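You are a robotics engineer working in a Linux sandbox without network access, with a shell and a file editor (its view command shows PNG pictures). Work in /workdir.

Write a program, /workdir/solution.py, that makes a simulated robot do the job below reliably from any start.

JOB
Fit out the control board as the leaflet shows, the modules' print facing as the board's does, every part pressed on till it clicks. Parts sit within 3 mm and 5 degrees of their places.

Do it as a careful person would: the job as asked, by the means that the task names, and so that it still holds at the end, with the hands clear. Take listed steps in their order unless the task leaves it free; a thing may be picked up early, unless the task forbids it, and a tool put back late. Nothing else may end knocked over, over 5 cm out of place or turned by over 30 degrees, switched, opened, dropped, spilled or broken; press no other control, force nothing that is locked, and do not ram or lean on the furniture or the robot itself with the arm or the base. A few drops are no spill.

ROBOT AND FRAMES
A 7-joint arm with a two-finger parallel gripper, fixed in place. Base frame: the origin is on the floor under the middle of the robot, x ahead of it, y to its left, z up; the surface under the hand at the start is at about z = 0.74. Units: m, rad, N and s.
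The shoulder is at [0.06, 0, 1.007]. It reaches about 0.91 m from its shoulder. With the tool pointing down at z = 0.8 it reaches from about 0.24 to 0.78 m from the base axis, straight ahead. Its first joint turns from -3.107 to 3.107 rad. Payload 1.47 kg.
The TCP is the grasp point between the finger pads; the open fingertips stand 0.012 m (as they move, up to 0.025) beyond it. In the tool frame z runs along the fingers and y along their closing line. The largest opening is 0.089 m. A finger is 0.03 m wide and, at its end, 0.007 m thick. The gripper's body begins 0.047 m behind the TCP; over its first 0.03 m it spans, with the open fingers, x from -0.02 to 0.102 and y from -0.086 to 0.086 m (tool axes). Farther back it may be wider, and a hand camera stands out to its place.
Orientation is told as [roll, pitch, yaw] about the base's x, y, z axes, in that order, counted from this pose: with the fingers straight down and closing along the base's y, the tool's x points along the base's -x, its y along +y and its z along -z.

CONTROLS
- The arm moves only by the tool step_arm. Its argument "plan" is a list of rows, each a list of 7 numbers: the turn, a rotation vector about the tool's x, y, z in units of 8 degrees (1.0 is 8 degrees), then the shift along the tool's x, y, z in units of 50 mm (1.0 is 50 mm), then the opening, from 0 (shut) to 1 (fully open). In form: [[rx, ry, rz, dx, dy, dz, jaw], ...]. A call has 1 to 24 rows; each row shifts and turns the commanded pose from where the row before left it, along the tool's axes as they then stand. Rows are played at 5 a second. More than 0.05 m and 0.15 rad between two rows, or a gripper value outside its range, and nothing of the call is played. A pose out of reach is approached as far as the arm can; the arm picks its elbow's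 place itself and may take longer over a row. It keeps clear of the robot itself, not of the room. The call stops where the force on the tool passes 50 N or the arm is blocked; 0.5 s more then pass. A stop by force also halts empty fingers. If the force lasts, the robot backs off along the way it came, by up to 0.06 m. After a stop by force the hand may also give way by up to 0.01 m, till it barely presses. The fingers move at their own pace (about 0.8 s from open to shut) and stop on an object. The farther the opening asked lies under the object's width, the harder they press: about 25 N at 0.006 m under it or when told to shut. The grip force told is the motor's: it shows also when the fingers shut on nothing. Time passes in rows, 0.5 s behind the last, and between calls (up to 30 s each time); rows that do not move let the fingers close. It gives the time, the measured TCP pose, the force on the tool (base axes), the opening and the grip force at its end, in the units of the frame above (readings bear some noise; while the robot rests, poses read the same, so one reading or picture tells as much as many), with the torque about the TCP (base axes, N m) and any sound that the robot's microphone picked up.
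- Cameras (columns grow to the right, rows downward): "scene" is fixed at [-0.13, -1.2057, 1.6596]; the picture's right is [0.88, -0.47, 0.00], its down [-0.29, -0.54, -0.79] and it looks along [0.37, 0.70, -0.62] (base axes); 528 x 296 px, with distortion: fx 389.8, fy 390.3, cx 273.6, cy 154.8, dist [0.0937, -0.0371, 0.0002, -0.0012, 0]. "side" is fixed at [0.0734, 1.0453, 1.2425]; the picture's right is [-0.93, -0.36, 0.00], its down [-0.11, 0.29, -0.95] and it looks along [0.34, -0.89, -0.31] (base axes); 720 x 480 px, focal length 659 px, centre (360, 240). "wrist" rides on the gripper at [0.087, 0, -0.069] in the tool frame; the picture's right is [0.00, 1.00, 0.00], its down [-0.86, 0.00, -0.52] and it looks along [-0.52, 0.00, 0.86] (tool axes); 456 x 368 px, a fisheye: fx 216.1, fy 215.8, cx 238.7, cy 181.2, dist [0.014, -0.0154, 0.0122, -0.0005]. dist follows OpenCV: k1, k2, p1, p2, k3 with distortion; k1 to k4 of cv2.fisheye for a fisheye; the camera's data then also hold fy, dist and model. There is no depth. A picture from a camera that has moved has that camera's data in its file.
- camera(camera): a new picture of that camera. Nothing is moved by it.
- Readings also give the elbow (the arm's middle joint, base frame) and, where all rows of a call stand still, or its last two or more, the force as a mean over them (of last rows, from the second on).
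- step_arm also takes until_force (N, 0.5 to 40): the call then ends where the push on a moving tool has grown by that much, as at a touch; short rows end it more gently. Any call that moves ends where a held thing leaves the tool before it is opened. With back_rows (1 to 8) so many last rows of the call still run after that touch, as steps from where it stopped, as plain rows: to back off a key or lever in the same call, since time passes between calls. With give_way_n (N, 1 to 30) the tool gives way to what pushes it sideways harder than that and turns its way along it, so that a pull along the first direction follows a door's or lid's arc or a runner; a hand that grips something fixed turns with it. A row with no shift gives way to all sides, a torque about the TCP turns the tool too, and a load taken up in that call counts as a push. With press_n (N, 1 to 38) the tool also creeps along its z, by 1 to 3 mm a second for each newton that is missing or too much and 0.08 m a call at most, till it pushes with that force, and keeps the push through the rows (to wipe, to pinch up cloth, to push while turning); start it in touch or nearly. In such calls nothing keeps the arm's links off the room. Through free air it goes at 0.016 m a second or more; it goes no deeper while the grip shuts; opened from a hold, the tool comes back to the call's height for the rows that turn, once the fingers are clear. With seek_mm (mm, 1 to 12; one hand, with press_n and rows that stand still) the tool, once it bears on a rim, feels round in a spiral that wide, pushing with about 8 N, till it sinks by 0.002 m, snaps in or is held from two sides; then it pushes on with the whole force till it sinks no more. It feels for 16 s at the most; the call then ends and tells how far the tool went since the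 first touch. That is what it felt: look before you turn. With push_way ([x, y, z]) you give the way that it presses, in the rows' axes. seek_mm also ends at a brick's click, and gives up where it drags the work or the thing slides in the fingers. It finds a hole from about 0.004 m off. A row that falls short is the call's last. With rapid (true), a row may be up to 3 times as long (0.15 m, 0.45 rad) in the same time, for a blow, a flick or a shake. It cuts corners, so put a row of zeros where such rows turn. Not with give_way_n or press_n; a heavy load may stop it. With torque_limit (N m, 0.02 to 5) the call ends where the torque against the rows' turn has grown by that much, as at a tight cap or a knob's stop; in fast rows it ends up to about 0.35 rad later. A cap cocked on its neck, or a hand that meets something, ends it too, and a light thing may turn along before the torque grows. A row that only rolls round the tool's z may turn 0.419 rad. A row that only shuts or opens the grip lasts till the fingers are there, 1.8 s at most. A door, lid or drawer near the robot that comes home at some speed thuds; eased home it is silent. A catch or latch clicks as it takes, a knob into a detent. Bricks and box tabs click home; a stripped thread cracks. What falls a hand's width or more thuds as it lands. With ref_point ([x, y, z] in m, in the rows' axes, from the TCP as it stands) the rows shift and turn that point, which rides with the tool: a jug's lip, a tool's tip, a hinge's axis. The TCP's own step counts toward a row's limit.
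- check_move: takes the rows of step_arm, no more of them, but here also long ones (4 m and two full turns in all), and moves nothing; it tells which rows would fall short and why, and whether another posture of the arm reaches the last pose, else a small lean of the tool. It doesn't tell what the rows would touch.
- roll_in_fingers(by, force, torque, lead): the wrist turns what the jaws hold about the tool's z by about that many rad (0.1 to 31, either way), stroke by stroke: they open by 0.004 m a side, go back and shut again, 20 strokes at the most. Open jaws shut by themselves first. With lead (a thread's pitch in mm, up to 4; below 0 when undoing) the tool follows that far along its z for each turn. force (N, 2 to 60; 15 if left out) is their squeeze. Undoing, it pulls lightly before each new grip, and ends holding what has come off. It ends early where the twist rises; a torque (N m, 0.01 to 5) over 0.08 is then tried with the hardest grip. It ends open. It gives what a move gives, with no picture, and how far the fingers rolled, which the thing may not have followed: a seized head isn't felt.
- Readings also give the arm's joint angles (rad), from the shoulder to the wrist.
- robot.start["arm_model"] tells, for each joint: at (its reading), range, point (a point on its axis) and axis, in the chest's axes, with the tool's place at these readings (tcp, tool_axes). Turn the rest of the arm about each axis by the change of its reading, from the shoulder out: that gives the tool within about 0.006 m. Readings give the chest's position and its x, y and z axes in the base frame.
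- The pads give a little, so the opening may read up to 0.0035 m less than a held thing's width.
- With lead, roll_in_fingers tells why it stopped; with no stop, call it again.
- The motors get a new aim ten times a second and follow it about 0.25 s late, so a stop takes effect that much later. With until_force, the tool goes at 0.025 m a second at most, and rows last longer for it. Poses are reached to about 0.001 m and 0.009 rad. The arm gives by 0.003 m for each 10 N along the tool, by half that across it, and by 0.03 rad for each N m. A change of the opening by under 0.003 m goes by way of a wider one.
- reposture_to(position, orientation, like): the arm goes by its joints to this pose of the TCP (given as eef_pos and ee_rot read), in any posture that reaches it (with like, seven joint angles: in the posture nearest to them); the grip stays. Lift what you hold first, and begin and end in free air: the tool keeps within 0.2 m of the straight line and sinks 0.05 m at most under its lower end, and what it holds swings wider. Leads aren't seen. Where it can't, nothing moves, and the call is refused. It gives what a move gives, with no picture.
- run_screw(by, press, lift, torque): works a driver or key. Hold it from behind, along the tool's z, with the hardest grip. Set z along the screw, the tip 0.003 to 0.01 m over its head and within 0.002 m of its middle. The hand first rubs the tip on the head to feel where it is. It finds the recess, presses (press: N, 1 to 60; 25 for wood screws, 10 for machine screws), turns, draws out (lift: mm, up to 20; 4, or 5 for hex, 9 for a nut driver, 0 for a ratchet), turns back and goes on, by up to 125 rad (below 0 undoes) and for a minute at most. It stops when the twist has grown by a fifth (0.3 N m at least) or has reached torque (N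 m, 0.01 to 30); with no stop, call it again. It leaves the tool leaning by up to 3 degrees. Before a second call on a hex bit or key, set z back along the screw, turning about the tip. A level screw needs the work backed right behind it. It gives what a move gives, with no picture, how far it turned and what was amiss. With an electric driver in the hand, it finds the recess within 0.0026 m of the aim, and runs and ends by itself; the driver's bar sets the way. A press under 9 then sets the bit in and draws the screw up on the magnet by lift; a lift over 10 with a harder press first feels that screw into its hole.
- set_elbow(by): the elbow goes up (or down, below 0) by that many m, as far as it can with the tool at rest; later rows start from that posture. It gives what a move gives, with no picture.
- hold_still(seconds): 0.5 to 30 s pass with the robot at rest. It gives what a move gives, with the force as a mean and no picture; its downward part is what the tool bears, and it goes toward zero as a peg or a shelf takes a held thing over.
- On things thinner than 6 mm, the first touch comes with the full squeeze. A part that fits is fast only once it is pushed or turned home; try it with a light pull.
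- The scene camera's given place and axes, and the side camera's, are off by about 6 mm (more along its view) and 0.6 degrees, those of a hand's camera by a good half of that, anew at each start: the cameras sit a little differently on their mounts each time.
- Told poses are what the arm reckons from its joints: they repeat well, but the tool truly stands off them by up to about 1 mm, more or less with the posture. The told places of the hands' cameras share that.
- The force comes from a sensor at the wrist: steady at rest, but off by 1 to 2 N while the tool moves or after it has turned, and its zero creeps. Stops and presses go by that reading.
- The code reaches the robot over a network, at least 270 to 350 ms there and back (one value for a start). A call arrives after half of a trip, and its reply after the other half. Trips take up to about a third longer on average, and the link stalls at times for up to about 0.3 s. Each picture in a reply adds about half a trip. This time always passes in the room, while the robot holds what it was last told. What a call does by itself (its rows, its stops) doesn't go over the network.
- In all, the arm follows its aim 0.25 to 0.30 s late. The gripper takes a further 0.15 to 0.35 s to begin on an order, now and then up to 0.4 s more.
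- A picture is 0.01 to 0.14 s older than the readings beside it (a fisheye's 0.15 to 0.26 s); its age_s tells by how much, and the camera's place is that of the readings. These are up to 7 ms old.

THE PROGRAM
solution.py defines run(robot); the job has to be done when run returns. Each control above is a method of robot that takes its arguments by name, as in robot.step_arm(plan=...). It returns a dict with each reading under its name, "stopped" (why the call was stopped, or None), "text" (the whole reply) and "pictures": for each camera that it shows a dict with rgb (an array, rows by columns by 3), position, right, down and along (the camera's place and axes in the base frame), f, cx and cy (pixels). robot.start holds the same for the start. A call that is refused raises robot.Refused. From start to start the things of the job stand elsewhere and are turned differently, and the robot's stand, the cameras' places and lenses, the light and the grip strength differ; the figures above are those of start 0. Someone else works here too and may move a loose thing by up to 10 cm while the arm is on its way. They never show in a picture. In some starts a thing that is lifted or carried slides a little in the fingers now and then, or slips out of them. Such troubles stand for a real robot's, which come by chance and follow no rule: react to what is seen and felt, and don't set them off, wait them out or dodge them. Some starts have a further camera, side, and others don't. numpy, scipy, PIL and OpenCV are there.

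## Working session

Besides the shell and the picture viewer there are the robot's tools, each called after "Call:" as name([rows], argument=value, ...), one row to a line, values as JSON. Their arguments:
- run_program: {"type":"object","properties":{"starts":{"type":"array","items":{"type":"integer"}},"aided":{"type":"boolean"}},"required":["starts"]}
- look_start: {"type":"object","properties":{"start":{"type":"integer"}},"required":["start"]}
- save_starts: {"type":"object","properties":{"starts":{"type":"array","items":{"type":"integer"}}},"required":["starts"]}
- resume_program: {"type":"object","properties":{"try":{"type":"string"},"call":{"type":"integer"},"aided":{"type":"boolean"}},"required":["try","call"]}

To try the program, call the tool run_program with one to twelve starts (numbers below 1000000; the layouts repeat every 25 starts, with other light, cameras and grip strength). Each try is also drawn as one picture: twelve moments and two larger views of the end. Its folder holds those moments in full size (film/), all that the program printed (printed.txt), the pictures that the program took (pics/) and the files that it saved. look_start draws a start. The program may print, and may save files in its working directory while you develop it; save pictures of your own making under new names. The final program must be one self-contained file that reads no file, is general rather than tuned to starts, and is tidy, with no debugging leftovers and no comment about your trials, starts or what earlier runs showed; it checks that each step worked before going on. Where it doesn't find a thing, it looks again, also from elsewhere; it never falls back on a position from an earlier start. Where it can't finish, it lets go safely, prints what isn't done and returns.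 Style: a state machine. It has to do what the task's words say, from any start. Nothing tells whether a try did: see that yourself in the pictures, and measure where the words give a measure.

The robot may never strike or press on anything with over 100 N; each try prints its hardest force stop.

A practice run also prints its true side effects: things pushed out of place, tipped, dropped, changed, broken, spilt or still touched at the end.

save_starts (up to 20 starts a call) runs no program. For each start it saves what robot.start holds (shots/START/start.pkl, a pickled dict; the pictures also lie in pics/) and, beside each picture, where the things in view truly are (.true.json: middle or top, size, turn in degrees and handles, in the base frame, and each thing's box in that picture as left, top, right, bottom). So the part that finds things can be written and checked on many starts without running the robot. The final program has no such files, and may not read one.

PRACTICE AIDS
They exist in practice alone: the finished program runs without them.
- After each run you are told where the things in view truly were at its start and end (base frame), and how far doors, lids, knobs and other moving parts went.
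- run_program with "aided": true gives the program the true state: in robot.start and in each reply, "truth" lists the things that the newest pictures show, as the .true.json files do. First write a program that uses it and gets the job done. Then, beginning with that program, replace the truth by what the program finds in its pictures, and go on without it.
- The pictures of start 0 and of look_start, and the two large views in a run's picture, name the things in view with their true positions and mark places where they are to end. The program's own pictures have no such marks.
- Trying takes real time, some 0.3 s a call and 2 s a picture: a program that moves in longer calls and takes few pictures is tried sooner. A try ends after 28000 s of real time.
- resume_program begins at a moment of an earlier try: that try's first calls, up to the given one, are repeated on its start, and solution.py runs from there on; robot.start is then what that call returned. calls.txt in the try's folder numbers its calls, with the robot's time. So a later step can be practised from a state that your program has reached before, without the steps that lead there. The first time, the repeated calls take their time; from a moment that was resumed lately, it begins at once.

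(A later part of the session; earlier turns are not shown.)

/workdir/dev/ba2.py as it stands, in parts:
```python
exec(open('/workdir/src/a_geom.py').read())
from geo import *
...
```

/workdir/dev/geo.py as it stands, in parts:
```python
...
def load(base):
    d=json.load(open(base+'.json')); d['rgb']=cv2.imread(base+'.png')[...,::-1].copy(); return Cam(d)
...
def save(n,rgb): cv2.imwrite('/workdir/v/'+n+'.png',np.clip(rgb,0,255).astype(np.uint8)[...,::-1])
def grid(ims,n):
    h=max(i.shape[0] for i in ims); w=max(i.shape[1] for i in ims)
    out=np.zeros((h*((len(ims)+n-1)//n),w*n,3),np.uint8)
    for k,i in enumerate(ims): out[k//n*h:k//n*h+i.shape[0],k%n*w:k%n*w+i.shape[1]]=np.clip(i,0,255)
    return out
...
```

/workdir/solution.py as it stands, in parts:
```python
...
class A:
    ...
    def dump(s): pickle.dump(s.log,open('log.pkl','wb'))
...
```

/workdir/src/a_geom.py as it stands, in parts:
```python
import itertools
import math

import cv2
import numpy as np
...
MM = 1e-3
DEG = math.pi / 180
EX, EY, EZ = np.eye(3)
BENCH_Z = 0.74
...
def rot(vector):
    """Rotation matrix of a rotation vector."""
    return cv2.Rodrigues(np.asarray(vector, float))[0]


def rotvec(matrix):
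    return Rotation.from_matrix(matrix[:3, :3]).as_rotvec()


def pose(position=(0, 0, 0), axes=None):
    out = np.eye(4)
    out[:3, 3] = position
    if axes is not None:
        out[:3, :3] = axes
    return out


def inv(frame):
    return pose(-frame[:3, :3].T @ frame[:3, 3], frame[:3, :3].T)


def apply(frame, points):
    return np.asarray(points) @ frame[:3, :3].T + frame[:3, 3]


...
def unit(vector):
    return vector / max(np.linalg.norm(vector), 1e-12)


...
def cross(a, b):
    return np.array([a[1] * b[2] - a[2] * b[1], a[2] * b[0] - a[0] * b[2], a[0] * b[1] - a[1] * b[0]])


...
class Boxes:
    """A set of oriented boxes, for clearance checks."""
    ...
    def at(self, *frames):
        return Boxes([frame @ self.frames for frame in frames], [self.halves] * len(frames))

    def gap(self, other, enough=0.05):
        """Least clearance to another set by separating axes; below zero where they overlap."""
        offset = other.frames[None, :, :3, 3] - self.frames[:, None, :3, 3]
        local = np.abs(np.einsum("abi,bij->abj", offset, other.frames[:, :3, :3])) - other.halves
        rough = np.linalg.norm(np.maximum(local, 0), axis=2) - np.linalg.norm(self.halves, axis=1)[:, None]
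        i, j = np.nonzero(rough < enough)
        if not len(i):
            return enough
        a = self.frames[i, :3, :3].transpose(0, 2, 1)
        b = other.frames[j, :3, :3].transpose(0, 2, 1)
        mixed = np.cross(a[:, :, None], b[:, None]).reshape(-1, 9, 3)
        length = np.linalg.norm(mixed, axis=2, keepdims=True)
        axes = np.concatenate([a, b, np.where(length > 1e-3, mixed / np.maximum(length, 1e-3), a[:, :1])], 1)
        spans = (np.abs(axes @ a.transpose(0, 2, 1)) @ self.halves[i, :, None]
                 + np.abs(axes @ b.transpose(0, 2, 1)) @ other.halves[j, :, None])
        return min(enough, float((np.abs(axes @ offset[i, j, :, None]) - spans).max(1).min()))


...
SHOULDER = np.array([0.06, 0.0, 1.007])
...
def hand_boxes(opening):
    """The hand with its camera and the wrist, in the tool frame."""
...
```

View /workdir/v/a.png

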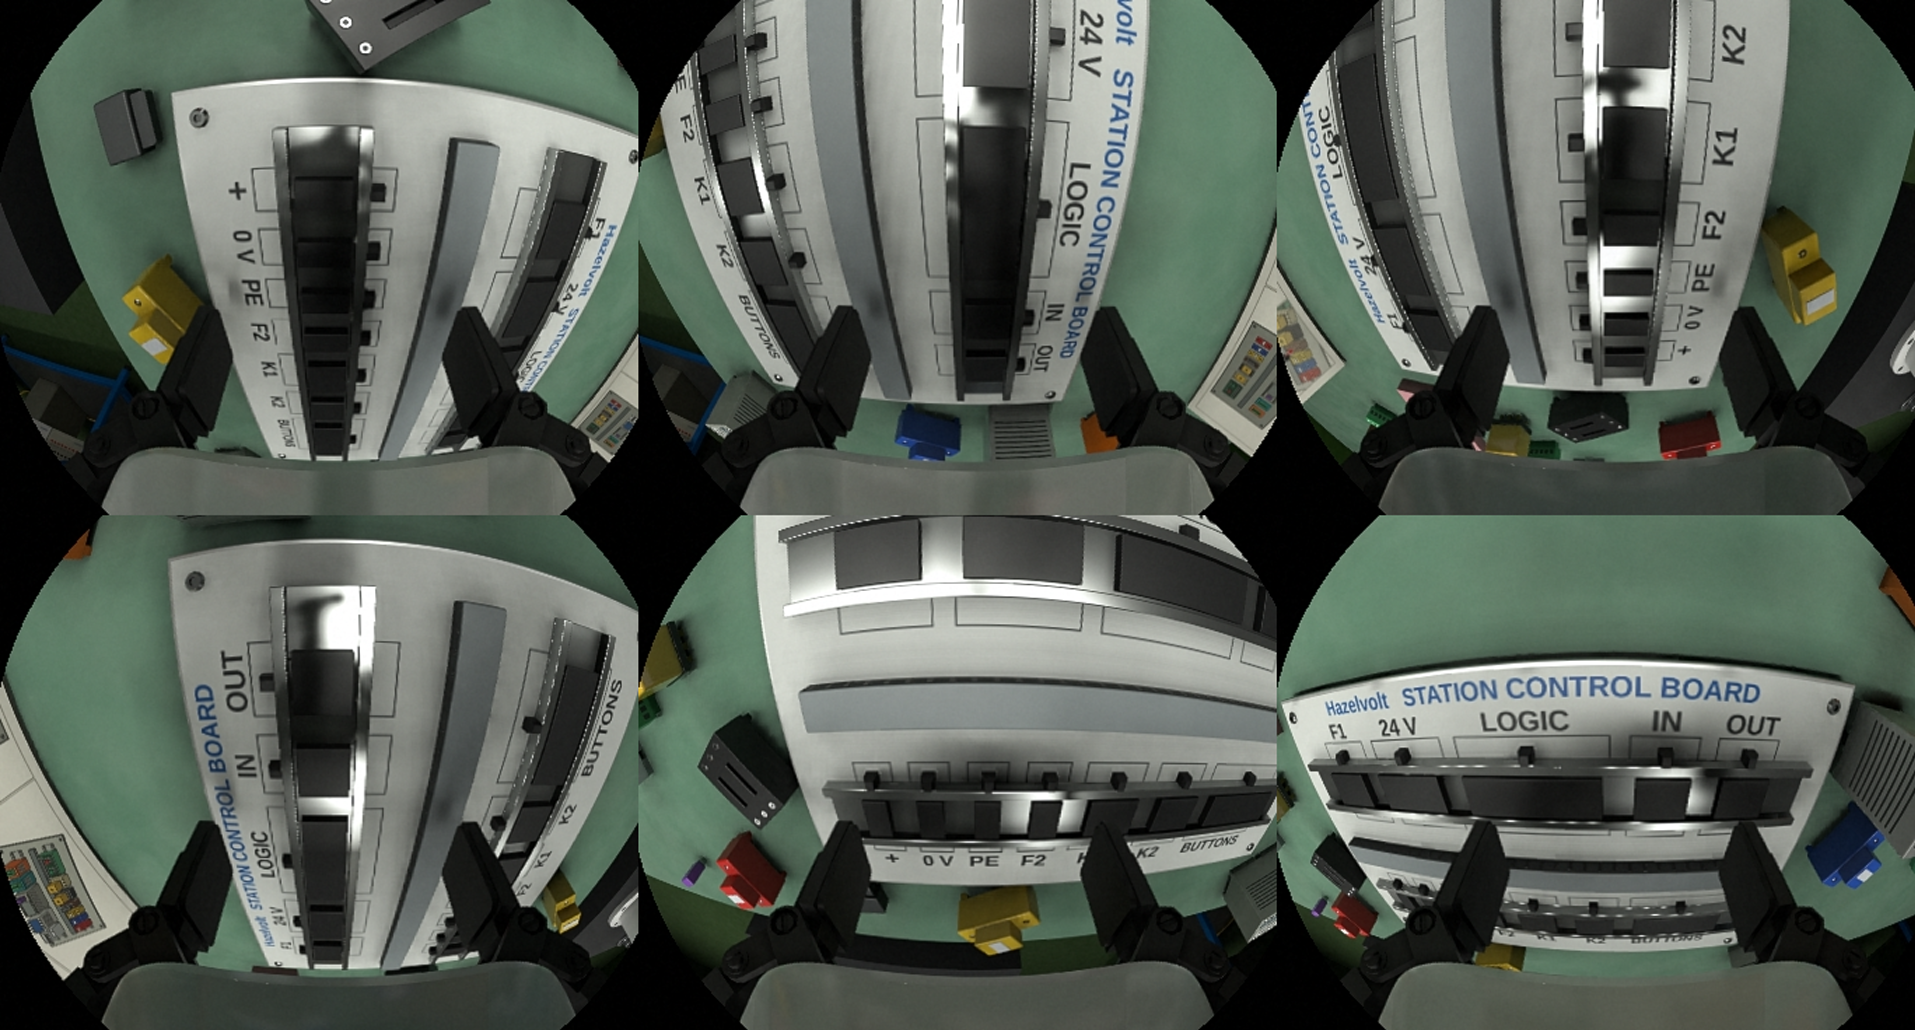

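View /workdir/v/b.png

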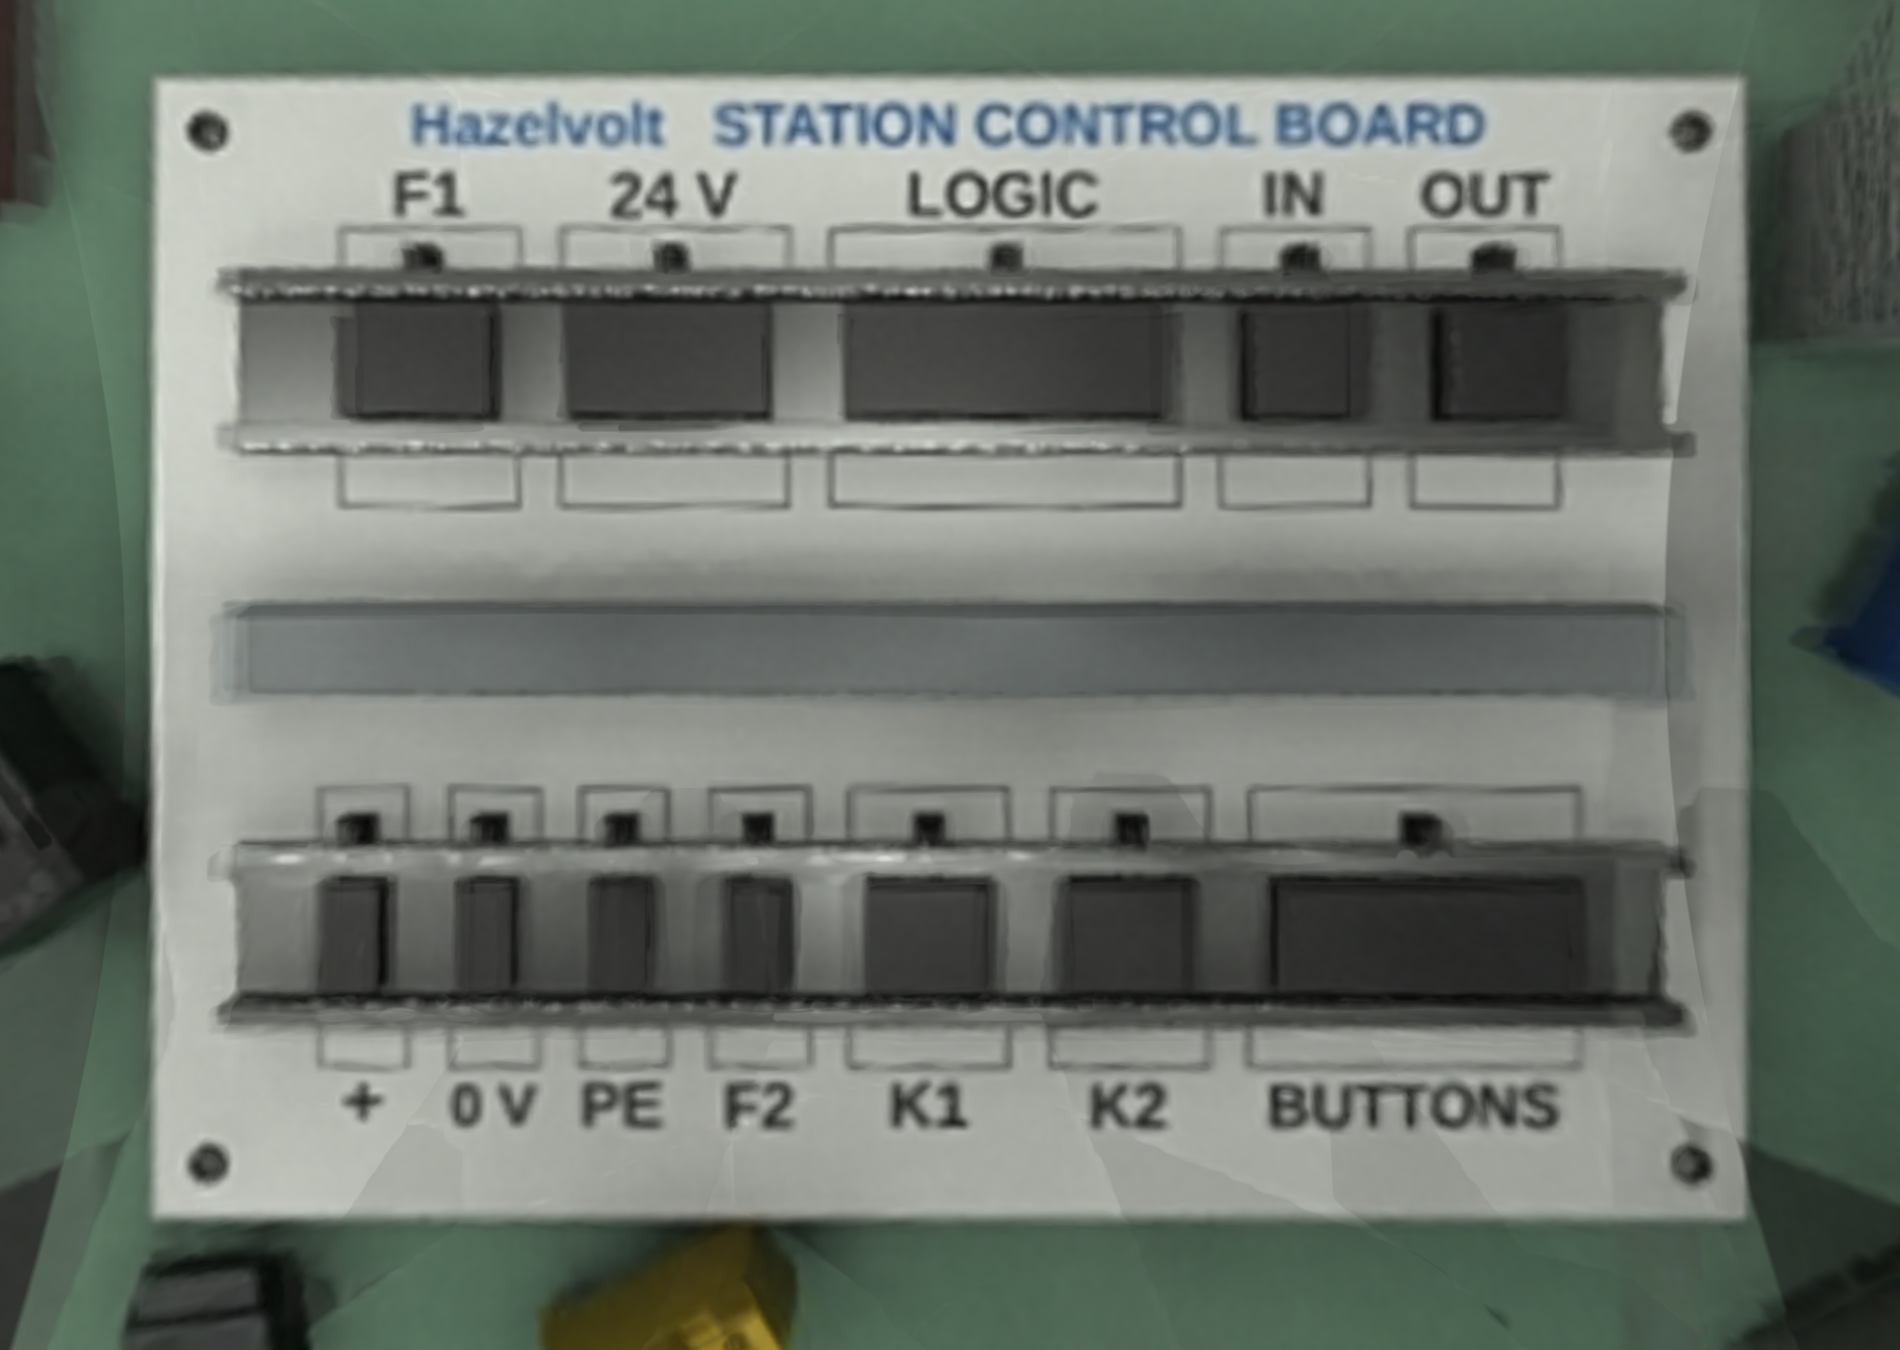

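```bash
cd /workdir && mv dev/ba17s.pkl dev/ba17.pkl && cp solution.py dev/ex_survey.py && cat > src/b_view.py <<'E'


# --------------------------------------------------------------------------- pictures

CAMERA_MOUNT = pose([0.0871, 0.0, -0.0685], rot(-EY * 31.15 * DEG) @ rot(EZ * 90 * DEG))
CORNERS = np.array(list(itertools.product((-1, 1), repeat=3)), float)


def sample(image, pixels, outside=0.0, smooth=cv2.INTER_LINEAR):
    """Values of an image at an array of pixel positions."""
    flat = np.asarray(pixels, np.float32).reshape(-1, 2)
    padded = np.zeros((len(flat) // 256 + 1, 256, 2), np.float32)
    padded.reshape(-1, 2)[:len(flat)] = flat
    out = cv2.remap(image, padded, None, smooth, borderMode=cv2.BORDER_CONSTANT, borderValue=(outside,) * 4)
    return out.reshape((-1,) + image.shape[2:])[:len(flat)].reshape(np.shape(pixels)[:-1] + image.shape[2:])


def lattice(xs, ys, z=0.0):
    """Points on a level grid, indexed by x and y."""
    return np.stack(np.broadcast_arrays(np.asarray(xs)[:, None], np.asarray(ys)[None], z), -1)


class View:
    """One picture with its camera; `opening` is the gripper's for a picture from the hand."""

    def __init__(self, picture, opening=None, correction=np.eye(4)):
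        axes = np.array([picture["right"], picture["down"], picture["along"]], float).T
        self.told = pose(picture["position"], Rotation.from_matrix(axes).as_matrix())
        self.frame = self.told @ correction
        self.focal = np.array([picture["f"], picture.get("fy", picture["f"])])
        self.centre = np.array([picture["cx"], picture["cy"]])
        self.dist = [float(k) for k in picture.get("dist", np.zeros(5))]
        self.fisheye = picture.get("model") == "fisheye"
        self.rgb = np.asarray(picture["rgb"], np.float32)
        self.open = np.zeros(self.rgb.shape[:2], np.uint8)
        self.open[3:-3, 3:-3] = 1
        if opening is not None:
            self.mask_hand(opening)

    @property
    def eye(self):
        return self.frame[:3, 3]

    @property
    def tool(self):
        return self.told @ inv(CAMERA_MOUNT)

    def mask_hand(self, opening):
        """Leave out the lens's black rim, the gripper's body and the fingers."""
        rows, columns = np.indices(self.open.shape)
        across, down = (columns - self.centre[0]) / self.focal[0], (rows - self.centre[1]) / self.focal[1]
        self.open[(np.hypot(across, down) > 1.11) | (down > 0.60)] = 0
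        hand = hand_boxes(opening).at(self.tool)
        for frame, half in zip(hand.frames[-8:], hand.halves[-8:]):
            outline = cv2.convexHull(self.project(apply(frame, CORNERS * half)).round().astype(np.int32))
            cv2.fillConvexPoly(self.open, outline, 0)
            cv2.polylines(self.open, [outline], True, 0, 3)

    def project(self, points):
        local = (np.asarray(points) - self.eye) @ self.frame[:3, :3]
        k = self.dist
        side = np.maximum(np.hypot(local[..., 0], local[..., 1]), 1e-9)
        if self.fisheye:
            angle = np.minimum(np.arctan2(side, local[..., 2]), 1.6)
            s = angle * angle
            radius = angle * (1 + s * (k[0] + s * (k[1] + s * (k[2] + s * k[3]))))
        else:
            slope = np.minimum(side / np.maximum(local[..., 2], 1e-9), 1.5)
            s = slope * slope
            radius = slope * (1 + s * (k[0] + s * (k[1] + s * k[4])))
        return local[..., :2] * (radius / side)[..., None] * self.focal + self.centre

    def sees(self, points, screens=Boxes()):
        """Which points are in the picture and not behind one of the boxes."""
        seen = sample(self.open, self.project(points), smooth=cv2.INTER_NEAREST) > 0
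        seen[seen] = ~screens.hide(points[seen], self.eye)
        return seen
E
cat > src/c_shape.py <<'E'


# --------------------------------------------------------------------------- shapes

Block = namedtuple("Block", "paint middle half bevel")


def block(paint, width, depth, low, high=None, x=0.0, y=0.0, bevel=0.0):
    """A painted box, in mm; without a top it is a flat patch of print or the mouth of a socket."""
    high = low if high is None else high
    return Block(paint, np.array([x, y, (low + high) / 2]) * MM, np.array([width, depth, high - low]) / 2 * MM,
                 bevel * MM)


def spread(half, pitch):
    """Evenly spaced places between -half and half."""
    count = max(1, round(2 * half / pitch))
    return (2 * np.arange(count) + 1 - count) * half / count


class Shape:
    """A thing made of blocks, with sample points on its edges and faces. Its origin is the middle of its foot."""

    def __init__(self, *blocks, pitch=0.003):
        self.blocks = blocks
        solid = [b for b in blocks if b.half[2] > 0]
        self.boxes = Boxes([pose(b.middle) for b in solid], [b.half for b in solid])
        self.core = Boxes(self.boxes.frames, self.boxes.halves - 0.15 * MM)
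        low, high = np.min([b.middle - b.half for b in solid], 0), np.max([b.middle + b.half for b in solid], 0)
        self.middle, self.half = (low + high) / 2, (high - low) / 2
        edges, faces = [], []
        for b in blocks:
            flat = b.half[2] == 0
            for along, u, v in ((EX, EY, EZ), (EY, EX, EZ), (EZ, EX, EY)):
                for n1, n2 in itertools.product((u, -u), (v,) if flat else (v, -v)):
                    if b.half @ along > 0:
                        edges += [(b.middle + b.half * (n1 + n2) + s * along, along, n1, n2, b.bevel, b.paint == "line")
                                  for s in spread(b.half @ along - b.bevel, pitch)]
                for normal in ([EZ] * (along is EZ) if flat else [along, -along]):
                    faces += [(b.middle + b.half * normal + s * u + t * v, normal, b)
                              for s in spread(b.half @ u, 2 * pitch) for t in spread(b.half @ v, 2 * pitch)]
        self.edges = [np.array(column) for column in zip(*edges)]
        patches = [b for b in blocks if b.half[2] == 0]
        faces = [(p, n, b.paint) for p, n, b in faces
                 if not any(o is not b and np.all(np.abs(p - o.middle) < o.half + 0.5 * MM) for o in patches)]
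        self.faces = [np.array(column) for column in zip(*faces)]

    def outline(self, eye):
        """Edge points seen from a place in the shape's frame, their directions, and which are printed lines."""
        seen = ~self.core.hide(self.edges[0], eye)
        points, along, n1, n2, bevel, printed = (column[seen] for column in self.edges)
        a, b = (np.sum((eye - points) * n, 1, keepdims=True) for n in (n1, n2))
        bulge = np.where(a * b > 0, (n1 + n2) / math.sqrt(2), (abs(b) * n1 + abs(a) * n2) / (np.hypot(a, b) + 1e-9))
        return points + bevel[:, None] * (bulge - n1 - n2), along, printed

    def surface(self, eye):
        """Face points seen from a place in the shape's frame, how squarely, and their paints."""
        points, normals, paints = self.faces
        rays = eye - points
        square = np.sum(rays * normals, 1) / np.linalg.norm(rays, axis=1)
        seen = (square > 0.1) & ~self.core.hide(points, eye)
        return points[seen], square[seen], paints[seen]
E
cat > src/e_fit.py <<'E'


# --------------------------------------------------------------------------- fitting shapes to edges

def trace(shape, frame, view, screens):
    """The edge points of a shape that a view shows, with their pixels and normals in the picture."""
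    points, along, printed = shape.outline(apply(inv(frame), view.eye))
    points = apply(frame, points)
    pixels = view.project(points)
    tangents = view.project(points + along @ frame[:3, :3].T * MM) - pixels
    length = np.linalg.norm(tangents, axis=1)
    scale = view.focal[0] * MM / np.linalg.norm(points - view.eye, axis=1)
    keep = view.sees(points, screens) & (length > 0.3 * scale)
    return points[keep], pixels[keep], tangents[keep, ::-1] * (1, -1) / length[keep, None], printed[keep]


def nearest_edges(view, pixels, normals, printed, radius):
    """Distance along each normal to the likeliest edge or dark line, and how clear that is (0 to 1)."""
    steps = np.arange(-round(4 * radius) - 4, round(4 * radius) + 5) * 0.5
    spots = pixels[:, None] + steps[:, None] * normals[:, None]
    aside = (normals[:, ::-1] * (1, -1))[:, None]
    profile = sum(sample(view.rgb, spots + k * aside, smooth=cv2.INTER_CUBIC) for k in (-1.2, 0, 1.2)) / 3
    grey = profile.mean(2)
    rise = np.linalg.norm(profile[:, 4:-2] + profile[:, 5:-1] - profile[:, 2:-4] - profile[:, 1:-5], axis=2) / 3
    trough = grey[:, 6:] + grey[:, :-6] - 2 * grey[:, 3:-3]
    response = np.where(printed[:, None], np.maximum(trough, 0), rise)
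    before, here, after = response[:, :-2], response[:, 1:-1], response[:, 2:]
    clarity = here ** 2 / (here ** 2 + (5 + 0.06 * grey[:, 4:-4]) ** 2) * (here >= before) * (here > after)
    clarity *= sample(view.open, spots[:, 4:-4], smooth=cv2.INTER_NEAREST)
    pick = np.arange(len(pixels)), np.argmax(clarity * here ** 0.25 * np.exp(-0.5 * (steps[4:-4] / radius) ** 2), 1)
    fine = 0.25 * (after[pick] - before[pick]) / np.maximum(2 * here[pick] - before[pick] - after[pick], 1e-6)
    return steps[4:-4][pick[1]] + np.clip(fine, -0.25, 0.25), clarity[pick]


def freedom(shift, turn, axes=np.eye(3)):
    """How far a pose may be off, in mm along and in degrees about the given axes, as rows of twists."""
    return np.kron(np.eye(2), axes.T) * np.r_[np.multiply(shift, MM), np.multiply(turn, DEG)][:, None]


def twisted(frame, twist, centre):
    turn = rot(twist[3:])
    return pose(centre + twist[:3] - turn @ centre, turn) @ frame


def fit(shape, start, views, moves, screens=Boxes(), radii=(3, 2, 2, 1.4, 1, 1), mount=np.zeros((0, 6))):
    """Move a shape until its edges lie on those in the pictures. Gives its pose and the share of edges found.

    With `mount`, the camera's seat on the hand is solved for as well and the views are corrected."""
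    centre, count = apply(start, shape.middle), len(moves)
    state, frame, found = np.zeros(count + len(mount)), start, 0.0
    for radius in radii:
        slopes, offsets, clarities = [], [], []
        for view in views:
            points, pixels, normals, printed = trace(shape, frame, view, screens)
            offset, clarity = nearest_edges(view, pixels, normals, printed, radius)
            pull = np.stack([np.sum((view.project(points + axis * 1e-5) - pixels) * normals, 1) * 1e5
                             for axis in np.eye(3)], 1)
            axes = view.frame[:3, :3]
            slopes.append(np.c_[np.c_[pull, np.cross(points - apply(frame, shape.middle), pull)] @ moves.T,
                                -np.c_[pull @ axes, np.cross(points - view.eye, pull) @ axes] @ mount.T])
            offsets.append(offset)
            clarities.append(clarity)
        slope, offset, clarity = (np.concatenate(column) for column in (slopes, offsets, clarities))
        change = np.zeros(len(state))
        for _ in range(4):
            miss = offset - slope @ change
            weight = clarity / (1 + (miss / (0.7 * radius)) ** 2) ** 2
            change = np.linalg.solve(slope.T @ (slope * weight[:, None]) + np.eye(len(state)),
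                                     slope.T @ (weight * offset) - state)
        state += change
        found = float(clarity @ np.exp(-0.5 * (miss / 0.7) ** 2) / (len(miss) + 5))
        frame = twisted(start, state[:count] @ moves, centre)
        if len(mount):
            for view in views:
                view.frame = view.told @ twisted(np.eye(4), state[count:] @ mount, np.zeros(3))
    return frame, found


def sight_board(view, cell=0.005):
    """Rough pose of the board in one picture, and how well it matches (1 at best)."""
    xs, ys = np.arange(-0.3, 1.1, cell), np.arange(-1.0, 1.0, cell)
    plan = np.log(sample(view.rgb[..., 0], view.project(lattice(xs, ys, BENCH_Z + 0.014))) + 30)
    span = np.arange(-40, 41) * cell
    best = (0.0, None)
    for yaw in np.arange(-90, 90, 3) * DEG:
        x, y, _ = np.abs(lattice(span, span) @ rot(EZ * yaw)).transpose(2, 0, 1)
        pattern = ((x < 0.16) & (y < 0.115)) - 1.3 * ((x < 0.143) & (np.abs(y - 0.056) < 0.0175))
        match = cv2.matchTemplate(plan, pattern.astype(np.float32), cv2.TM_CCOEFF_NORMED)
        i, j = np.unravel_index(match.argmax(), match.shape)
        if match[i, j] > best[0]:
            best = (float(match[i, j]), pose([xs[i + 40], ys[j + 40], BENCH_Z], rot(EZ * yaw)))
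    match, board = best
    if board is not None and board[:3, 1] @ (board[:3, 3] - SHOULDER) < 0:
        board = board @ pose(axes=rot(EZ * math.pi))
    return match, board
E
python3 - <<'E'
s=open('/workdir/src/a_geom.py').read()
s=s.replace("import itertools\nimport math\n","import itertools\nimport math\nfrom collections import namedtuple\n")
s=s.replace('''    def gap(self, other''','''    def hide(self, points, eye):
        """Which points lie in or behind a box as seen from the eye."""
        hidden = np.zeros(len(points), bool)
        for frame, half in zip(self.frames, self.halves):
            start = (eye - frame[:3, 3]) @ frame[:3, :3]
            pace = 1 / (frame[:3, :3].T @ (points - eye).T + 1e-12)
            middle, width = -start[:, None] * pace, half[:, None] * np.abs(pace)
            enter, leave = (middle - width).max(0), (middle + width).min(0)
            hidden |= (enter < leave) & (enter < 1) & (leave > 0)
        return hidden

    def gap(self, other''')
open('/workdir/src/a_geom.py','w').write(s)
E
cat > dev/lib.py <<'E'
import glob,sys,time,os
for f in sorted(glob.glob('/workdir/src/*.py')): exec(compile(open(f).read(),f,'exec'))
sys.path.insert(0,'/workdir/dev')
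from geo import save,grid,truth,pickle
np.set_printoptions(suppress=True,precision=2,linewidth=200)
def crop(view,centre,w,n=340,pts=(),gamma=.7,cols=((255,0,255),(0,255,255),(255,255,0))):
    d=unit(centre-view.eye); ex=unit(np.cross(d,-view.frame[:3,1])); ex=-ex if ex@view.frame[:3,0]<0 else ex; ey=np.cross(d,ex)
    s=(np.arange(n)+.5)/n*w-w/2
    im=sample(view.rgb,view.project(centre+s[None,:,None]*ex+s[:,None,None]*ey),smooth=cv2.INTER_CUBIC)
    im=np.ascontiguousarray((255*(np.clip(im,0,255)/255)**gamma).astype(np.uint8))
    for P,c in zip(pts,cols):
        r=P-view.eye; Q=r*(np.linalg.norm(centre-view.eye)/(r@d))[:,None]
        for u,v in zip((Q@ex+w/2)/w*n-.5,(Q@ey+w/2)/w*n-.5):
            if 0<=u<n and 0<=v<n: cv2.circle(im,(int(round(u)),int(round(v))),1,c,-1)
    return im
def over(view,pts,k=2,cols=((255,0,255),(0,255,255),(255,255,0))):
    im=cv2.resize(view.rgb*(0.7+0.3*view.open[...,None])+25*(1-view.open[...,None])*np.array([0,0,1.]),None,fx=k,fy=k,interpolation=cv2.INTER_CUBIC); im=np.clip(im,0,255).astype(np.uint8)
    for i,P in enumerate(pts):
        for u,v in (view.project(P)+.5)*k-.5:
            if 0<=u<im.shape[1]-1 and 0<=v<im.shape[0]-1: im[int(round(v)),int(round(u))]=cols[i%len(cols)]
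    return im
def six(T): return np.r_[T[:3,3]/MM,rotvec(T)/DEG]
SURV={int(f.split('start')[1].split('/')[0]):f for f in glob.glob('/workdir/runs/00[789]_*/log.pkl')}
E
cat > dev/t_board.py <<'E'
exec(open('/workdir/dev/lib.py').read())
PL=[(-104,56,36),(-55,56,46),(11,56,70),(69,56,30),(107,56,30),(-117,-56,18),(-91,-56,18),(-65,-56,18),(-38,-56,20),(-4,-56,32),(36,-56,32),(93,-56,66)]
def board(duct=(286,16,8),plate=(318.2,228.4),lines=True):
    s=Shape(block('white',*plate,11.3),block('grey',duct[0],duct[1],11.3,11.3+duct[2]),*[block('metal',286,36,11.3,19,y=y) for y in(-56,56)],*[block('line',w,56,11.3,x=x,y=y) for x,y,w in PL if lines],pitch=.005)
    return s
def only(s,f):
    import copy; s=copy.copy(s); k=f(s.edges[0],s.edges[5]); s.edges=[c[k] for c in s.edges]; return s
LINES=only(board(),lambda p,l:l&(abs(abs(p[:,1])-.056)>.021))
L=pickle.load(open('../runs/005_start17/log.pkl','rb'))
B=[e for e in L if str(e['tag'][0]).startswith('board')]
M=freedom([2]*3,[.4]*3)
for sel in (range(12),range(6),range(6,12),range(3)):
    V=[View(B[i]['pic'],B[i]['width']) for i in sel]
    F,q=fit(only(board(),lambda p,l:~l&(abs(abs(p[:,1])-.056)>.021)|(abs(p[:,0])>.15)),pose([.4504,-.1501,.74],rot(EZ*-90*DEG)),V,freedom([20,20,1],[.2,.2,5]),mount=M,radii=(8,5,3,2,1,1))
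    print(six(F),q,six(inv(V[0].told)@V[0].frame))
    C=inv(V[0].told)@V[0].frame; told=[v.told for v in V]
    for v in V: v.told=v.frame
    F,q=fit(LINES,F,V,freedom([20,20,1],[.2,.2,5]),mount=M,radii=(2,1.5,1,1))
    print('   ',six(F),q,six(inv(told[0])@V[0].frame))
    if len(sel)==12:
        pickle.dump((F,inv(told[0])@V[0].frame),open('cal17.pkl','wb'))
        save('a',grid([over(v,[trace(board(),F,v,Boxes())[0]]) for v in (V[0],V[6],V[9],V[10])],2))
        for v in V: 
            G,q=fit(LINES,F,[v],freedom([20,20,.01],[.001,.001,5]),radii=(1,1)); print('        ',six(inv(F)@G),round(q,2))
E
cd dev && time python3 t_board.py
```

```text
[ 450.38 -149.82  739.44    0.01   -0.06  -89.87] 0.6800753724776162 [-1.77  0.86  1.21 -0.29  0.09 -0.42]
    [ 450.48 -150.01  739.26   -0.09   -0.01  -90.02] 0.8409613640427648 [-1.75 -0.35  1.33 -0.48  0.11 -0.33]
         [-0.12  0.11  0.   -0.    0.   -0.01] 0.85
         [-0.01 -0.13 -0.   -0.    0.   -0.05] 0.8
         [ 0.13 -0.33 -0.    0.   -0.    0.  ] 0.83
         [ 0.1   0.09 -0.    0.   -0.    0.02] 0.84
         [ 0.24  0.18 -0.    0.   -0.    0.04] 0.84
         [-0.04 -0.05 -0.    0.   -0.    0.01] 0.84
         [-0.05  0.    0.   -0.    0.   -0.07] 0.75
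         [ 0.19  0.03 -0.    0.   -0.    0.01] 0.86
         [-0.25 -0.06  0.    0.   -0.    0.04] 0.82
         [-0.13 -0.1   0.   -0.    0.   -0.01] 0.86
         [ 0.03  0.1   0.   -0.    0.   -0.  ] 0.84
         [-0.06  0.04 -0.    0.   -0.    0.03] 0.82
[ 450.08 -150.05  740.22    0.2    -0.24  -90.03] 0.6997159453121148 [-1.29  1.87  0.52 -0.12  0.04 -0.37]
    [ 450.45 -150.1   740.29    0.05   -0.14  -90.03] 0.8418694245990694 [-1.54  0.43  0.15 -0.35  0.08 -0.33]
[ 450.41 -149.68  740.09    0.03   -0.02  -89.8 ] 0.6980217860896664 [-1.9   0.82  0.82 -0.43  0.11 -0.49]
    [ 450.48 -149.91  740.16   -0.01    0.03  -90.04] 0.8485388207048334 [-1.47  0.04  0.7  -0.52 -0.02 -0.36]
[ 450.16 -150.3   740.1     0.11   -0.13  -90.15] 0.7505478758369915 [ 0.04  1.64  0.61 -0.18 -0.12 -0.27]
    [ 450.3  -150.28  740.07    0.1    -0.06  -90.17] 0.8413079613758716 [-0.8   0.66  0.31 -0.31 -0.03 -0.22]
real	0m2.035s
user	0m1.923s
sys	0m0.200s
```

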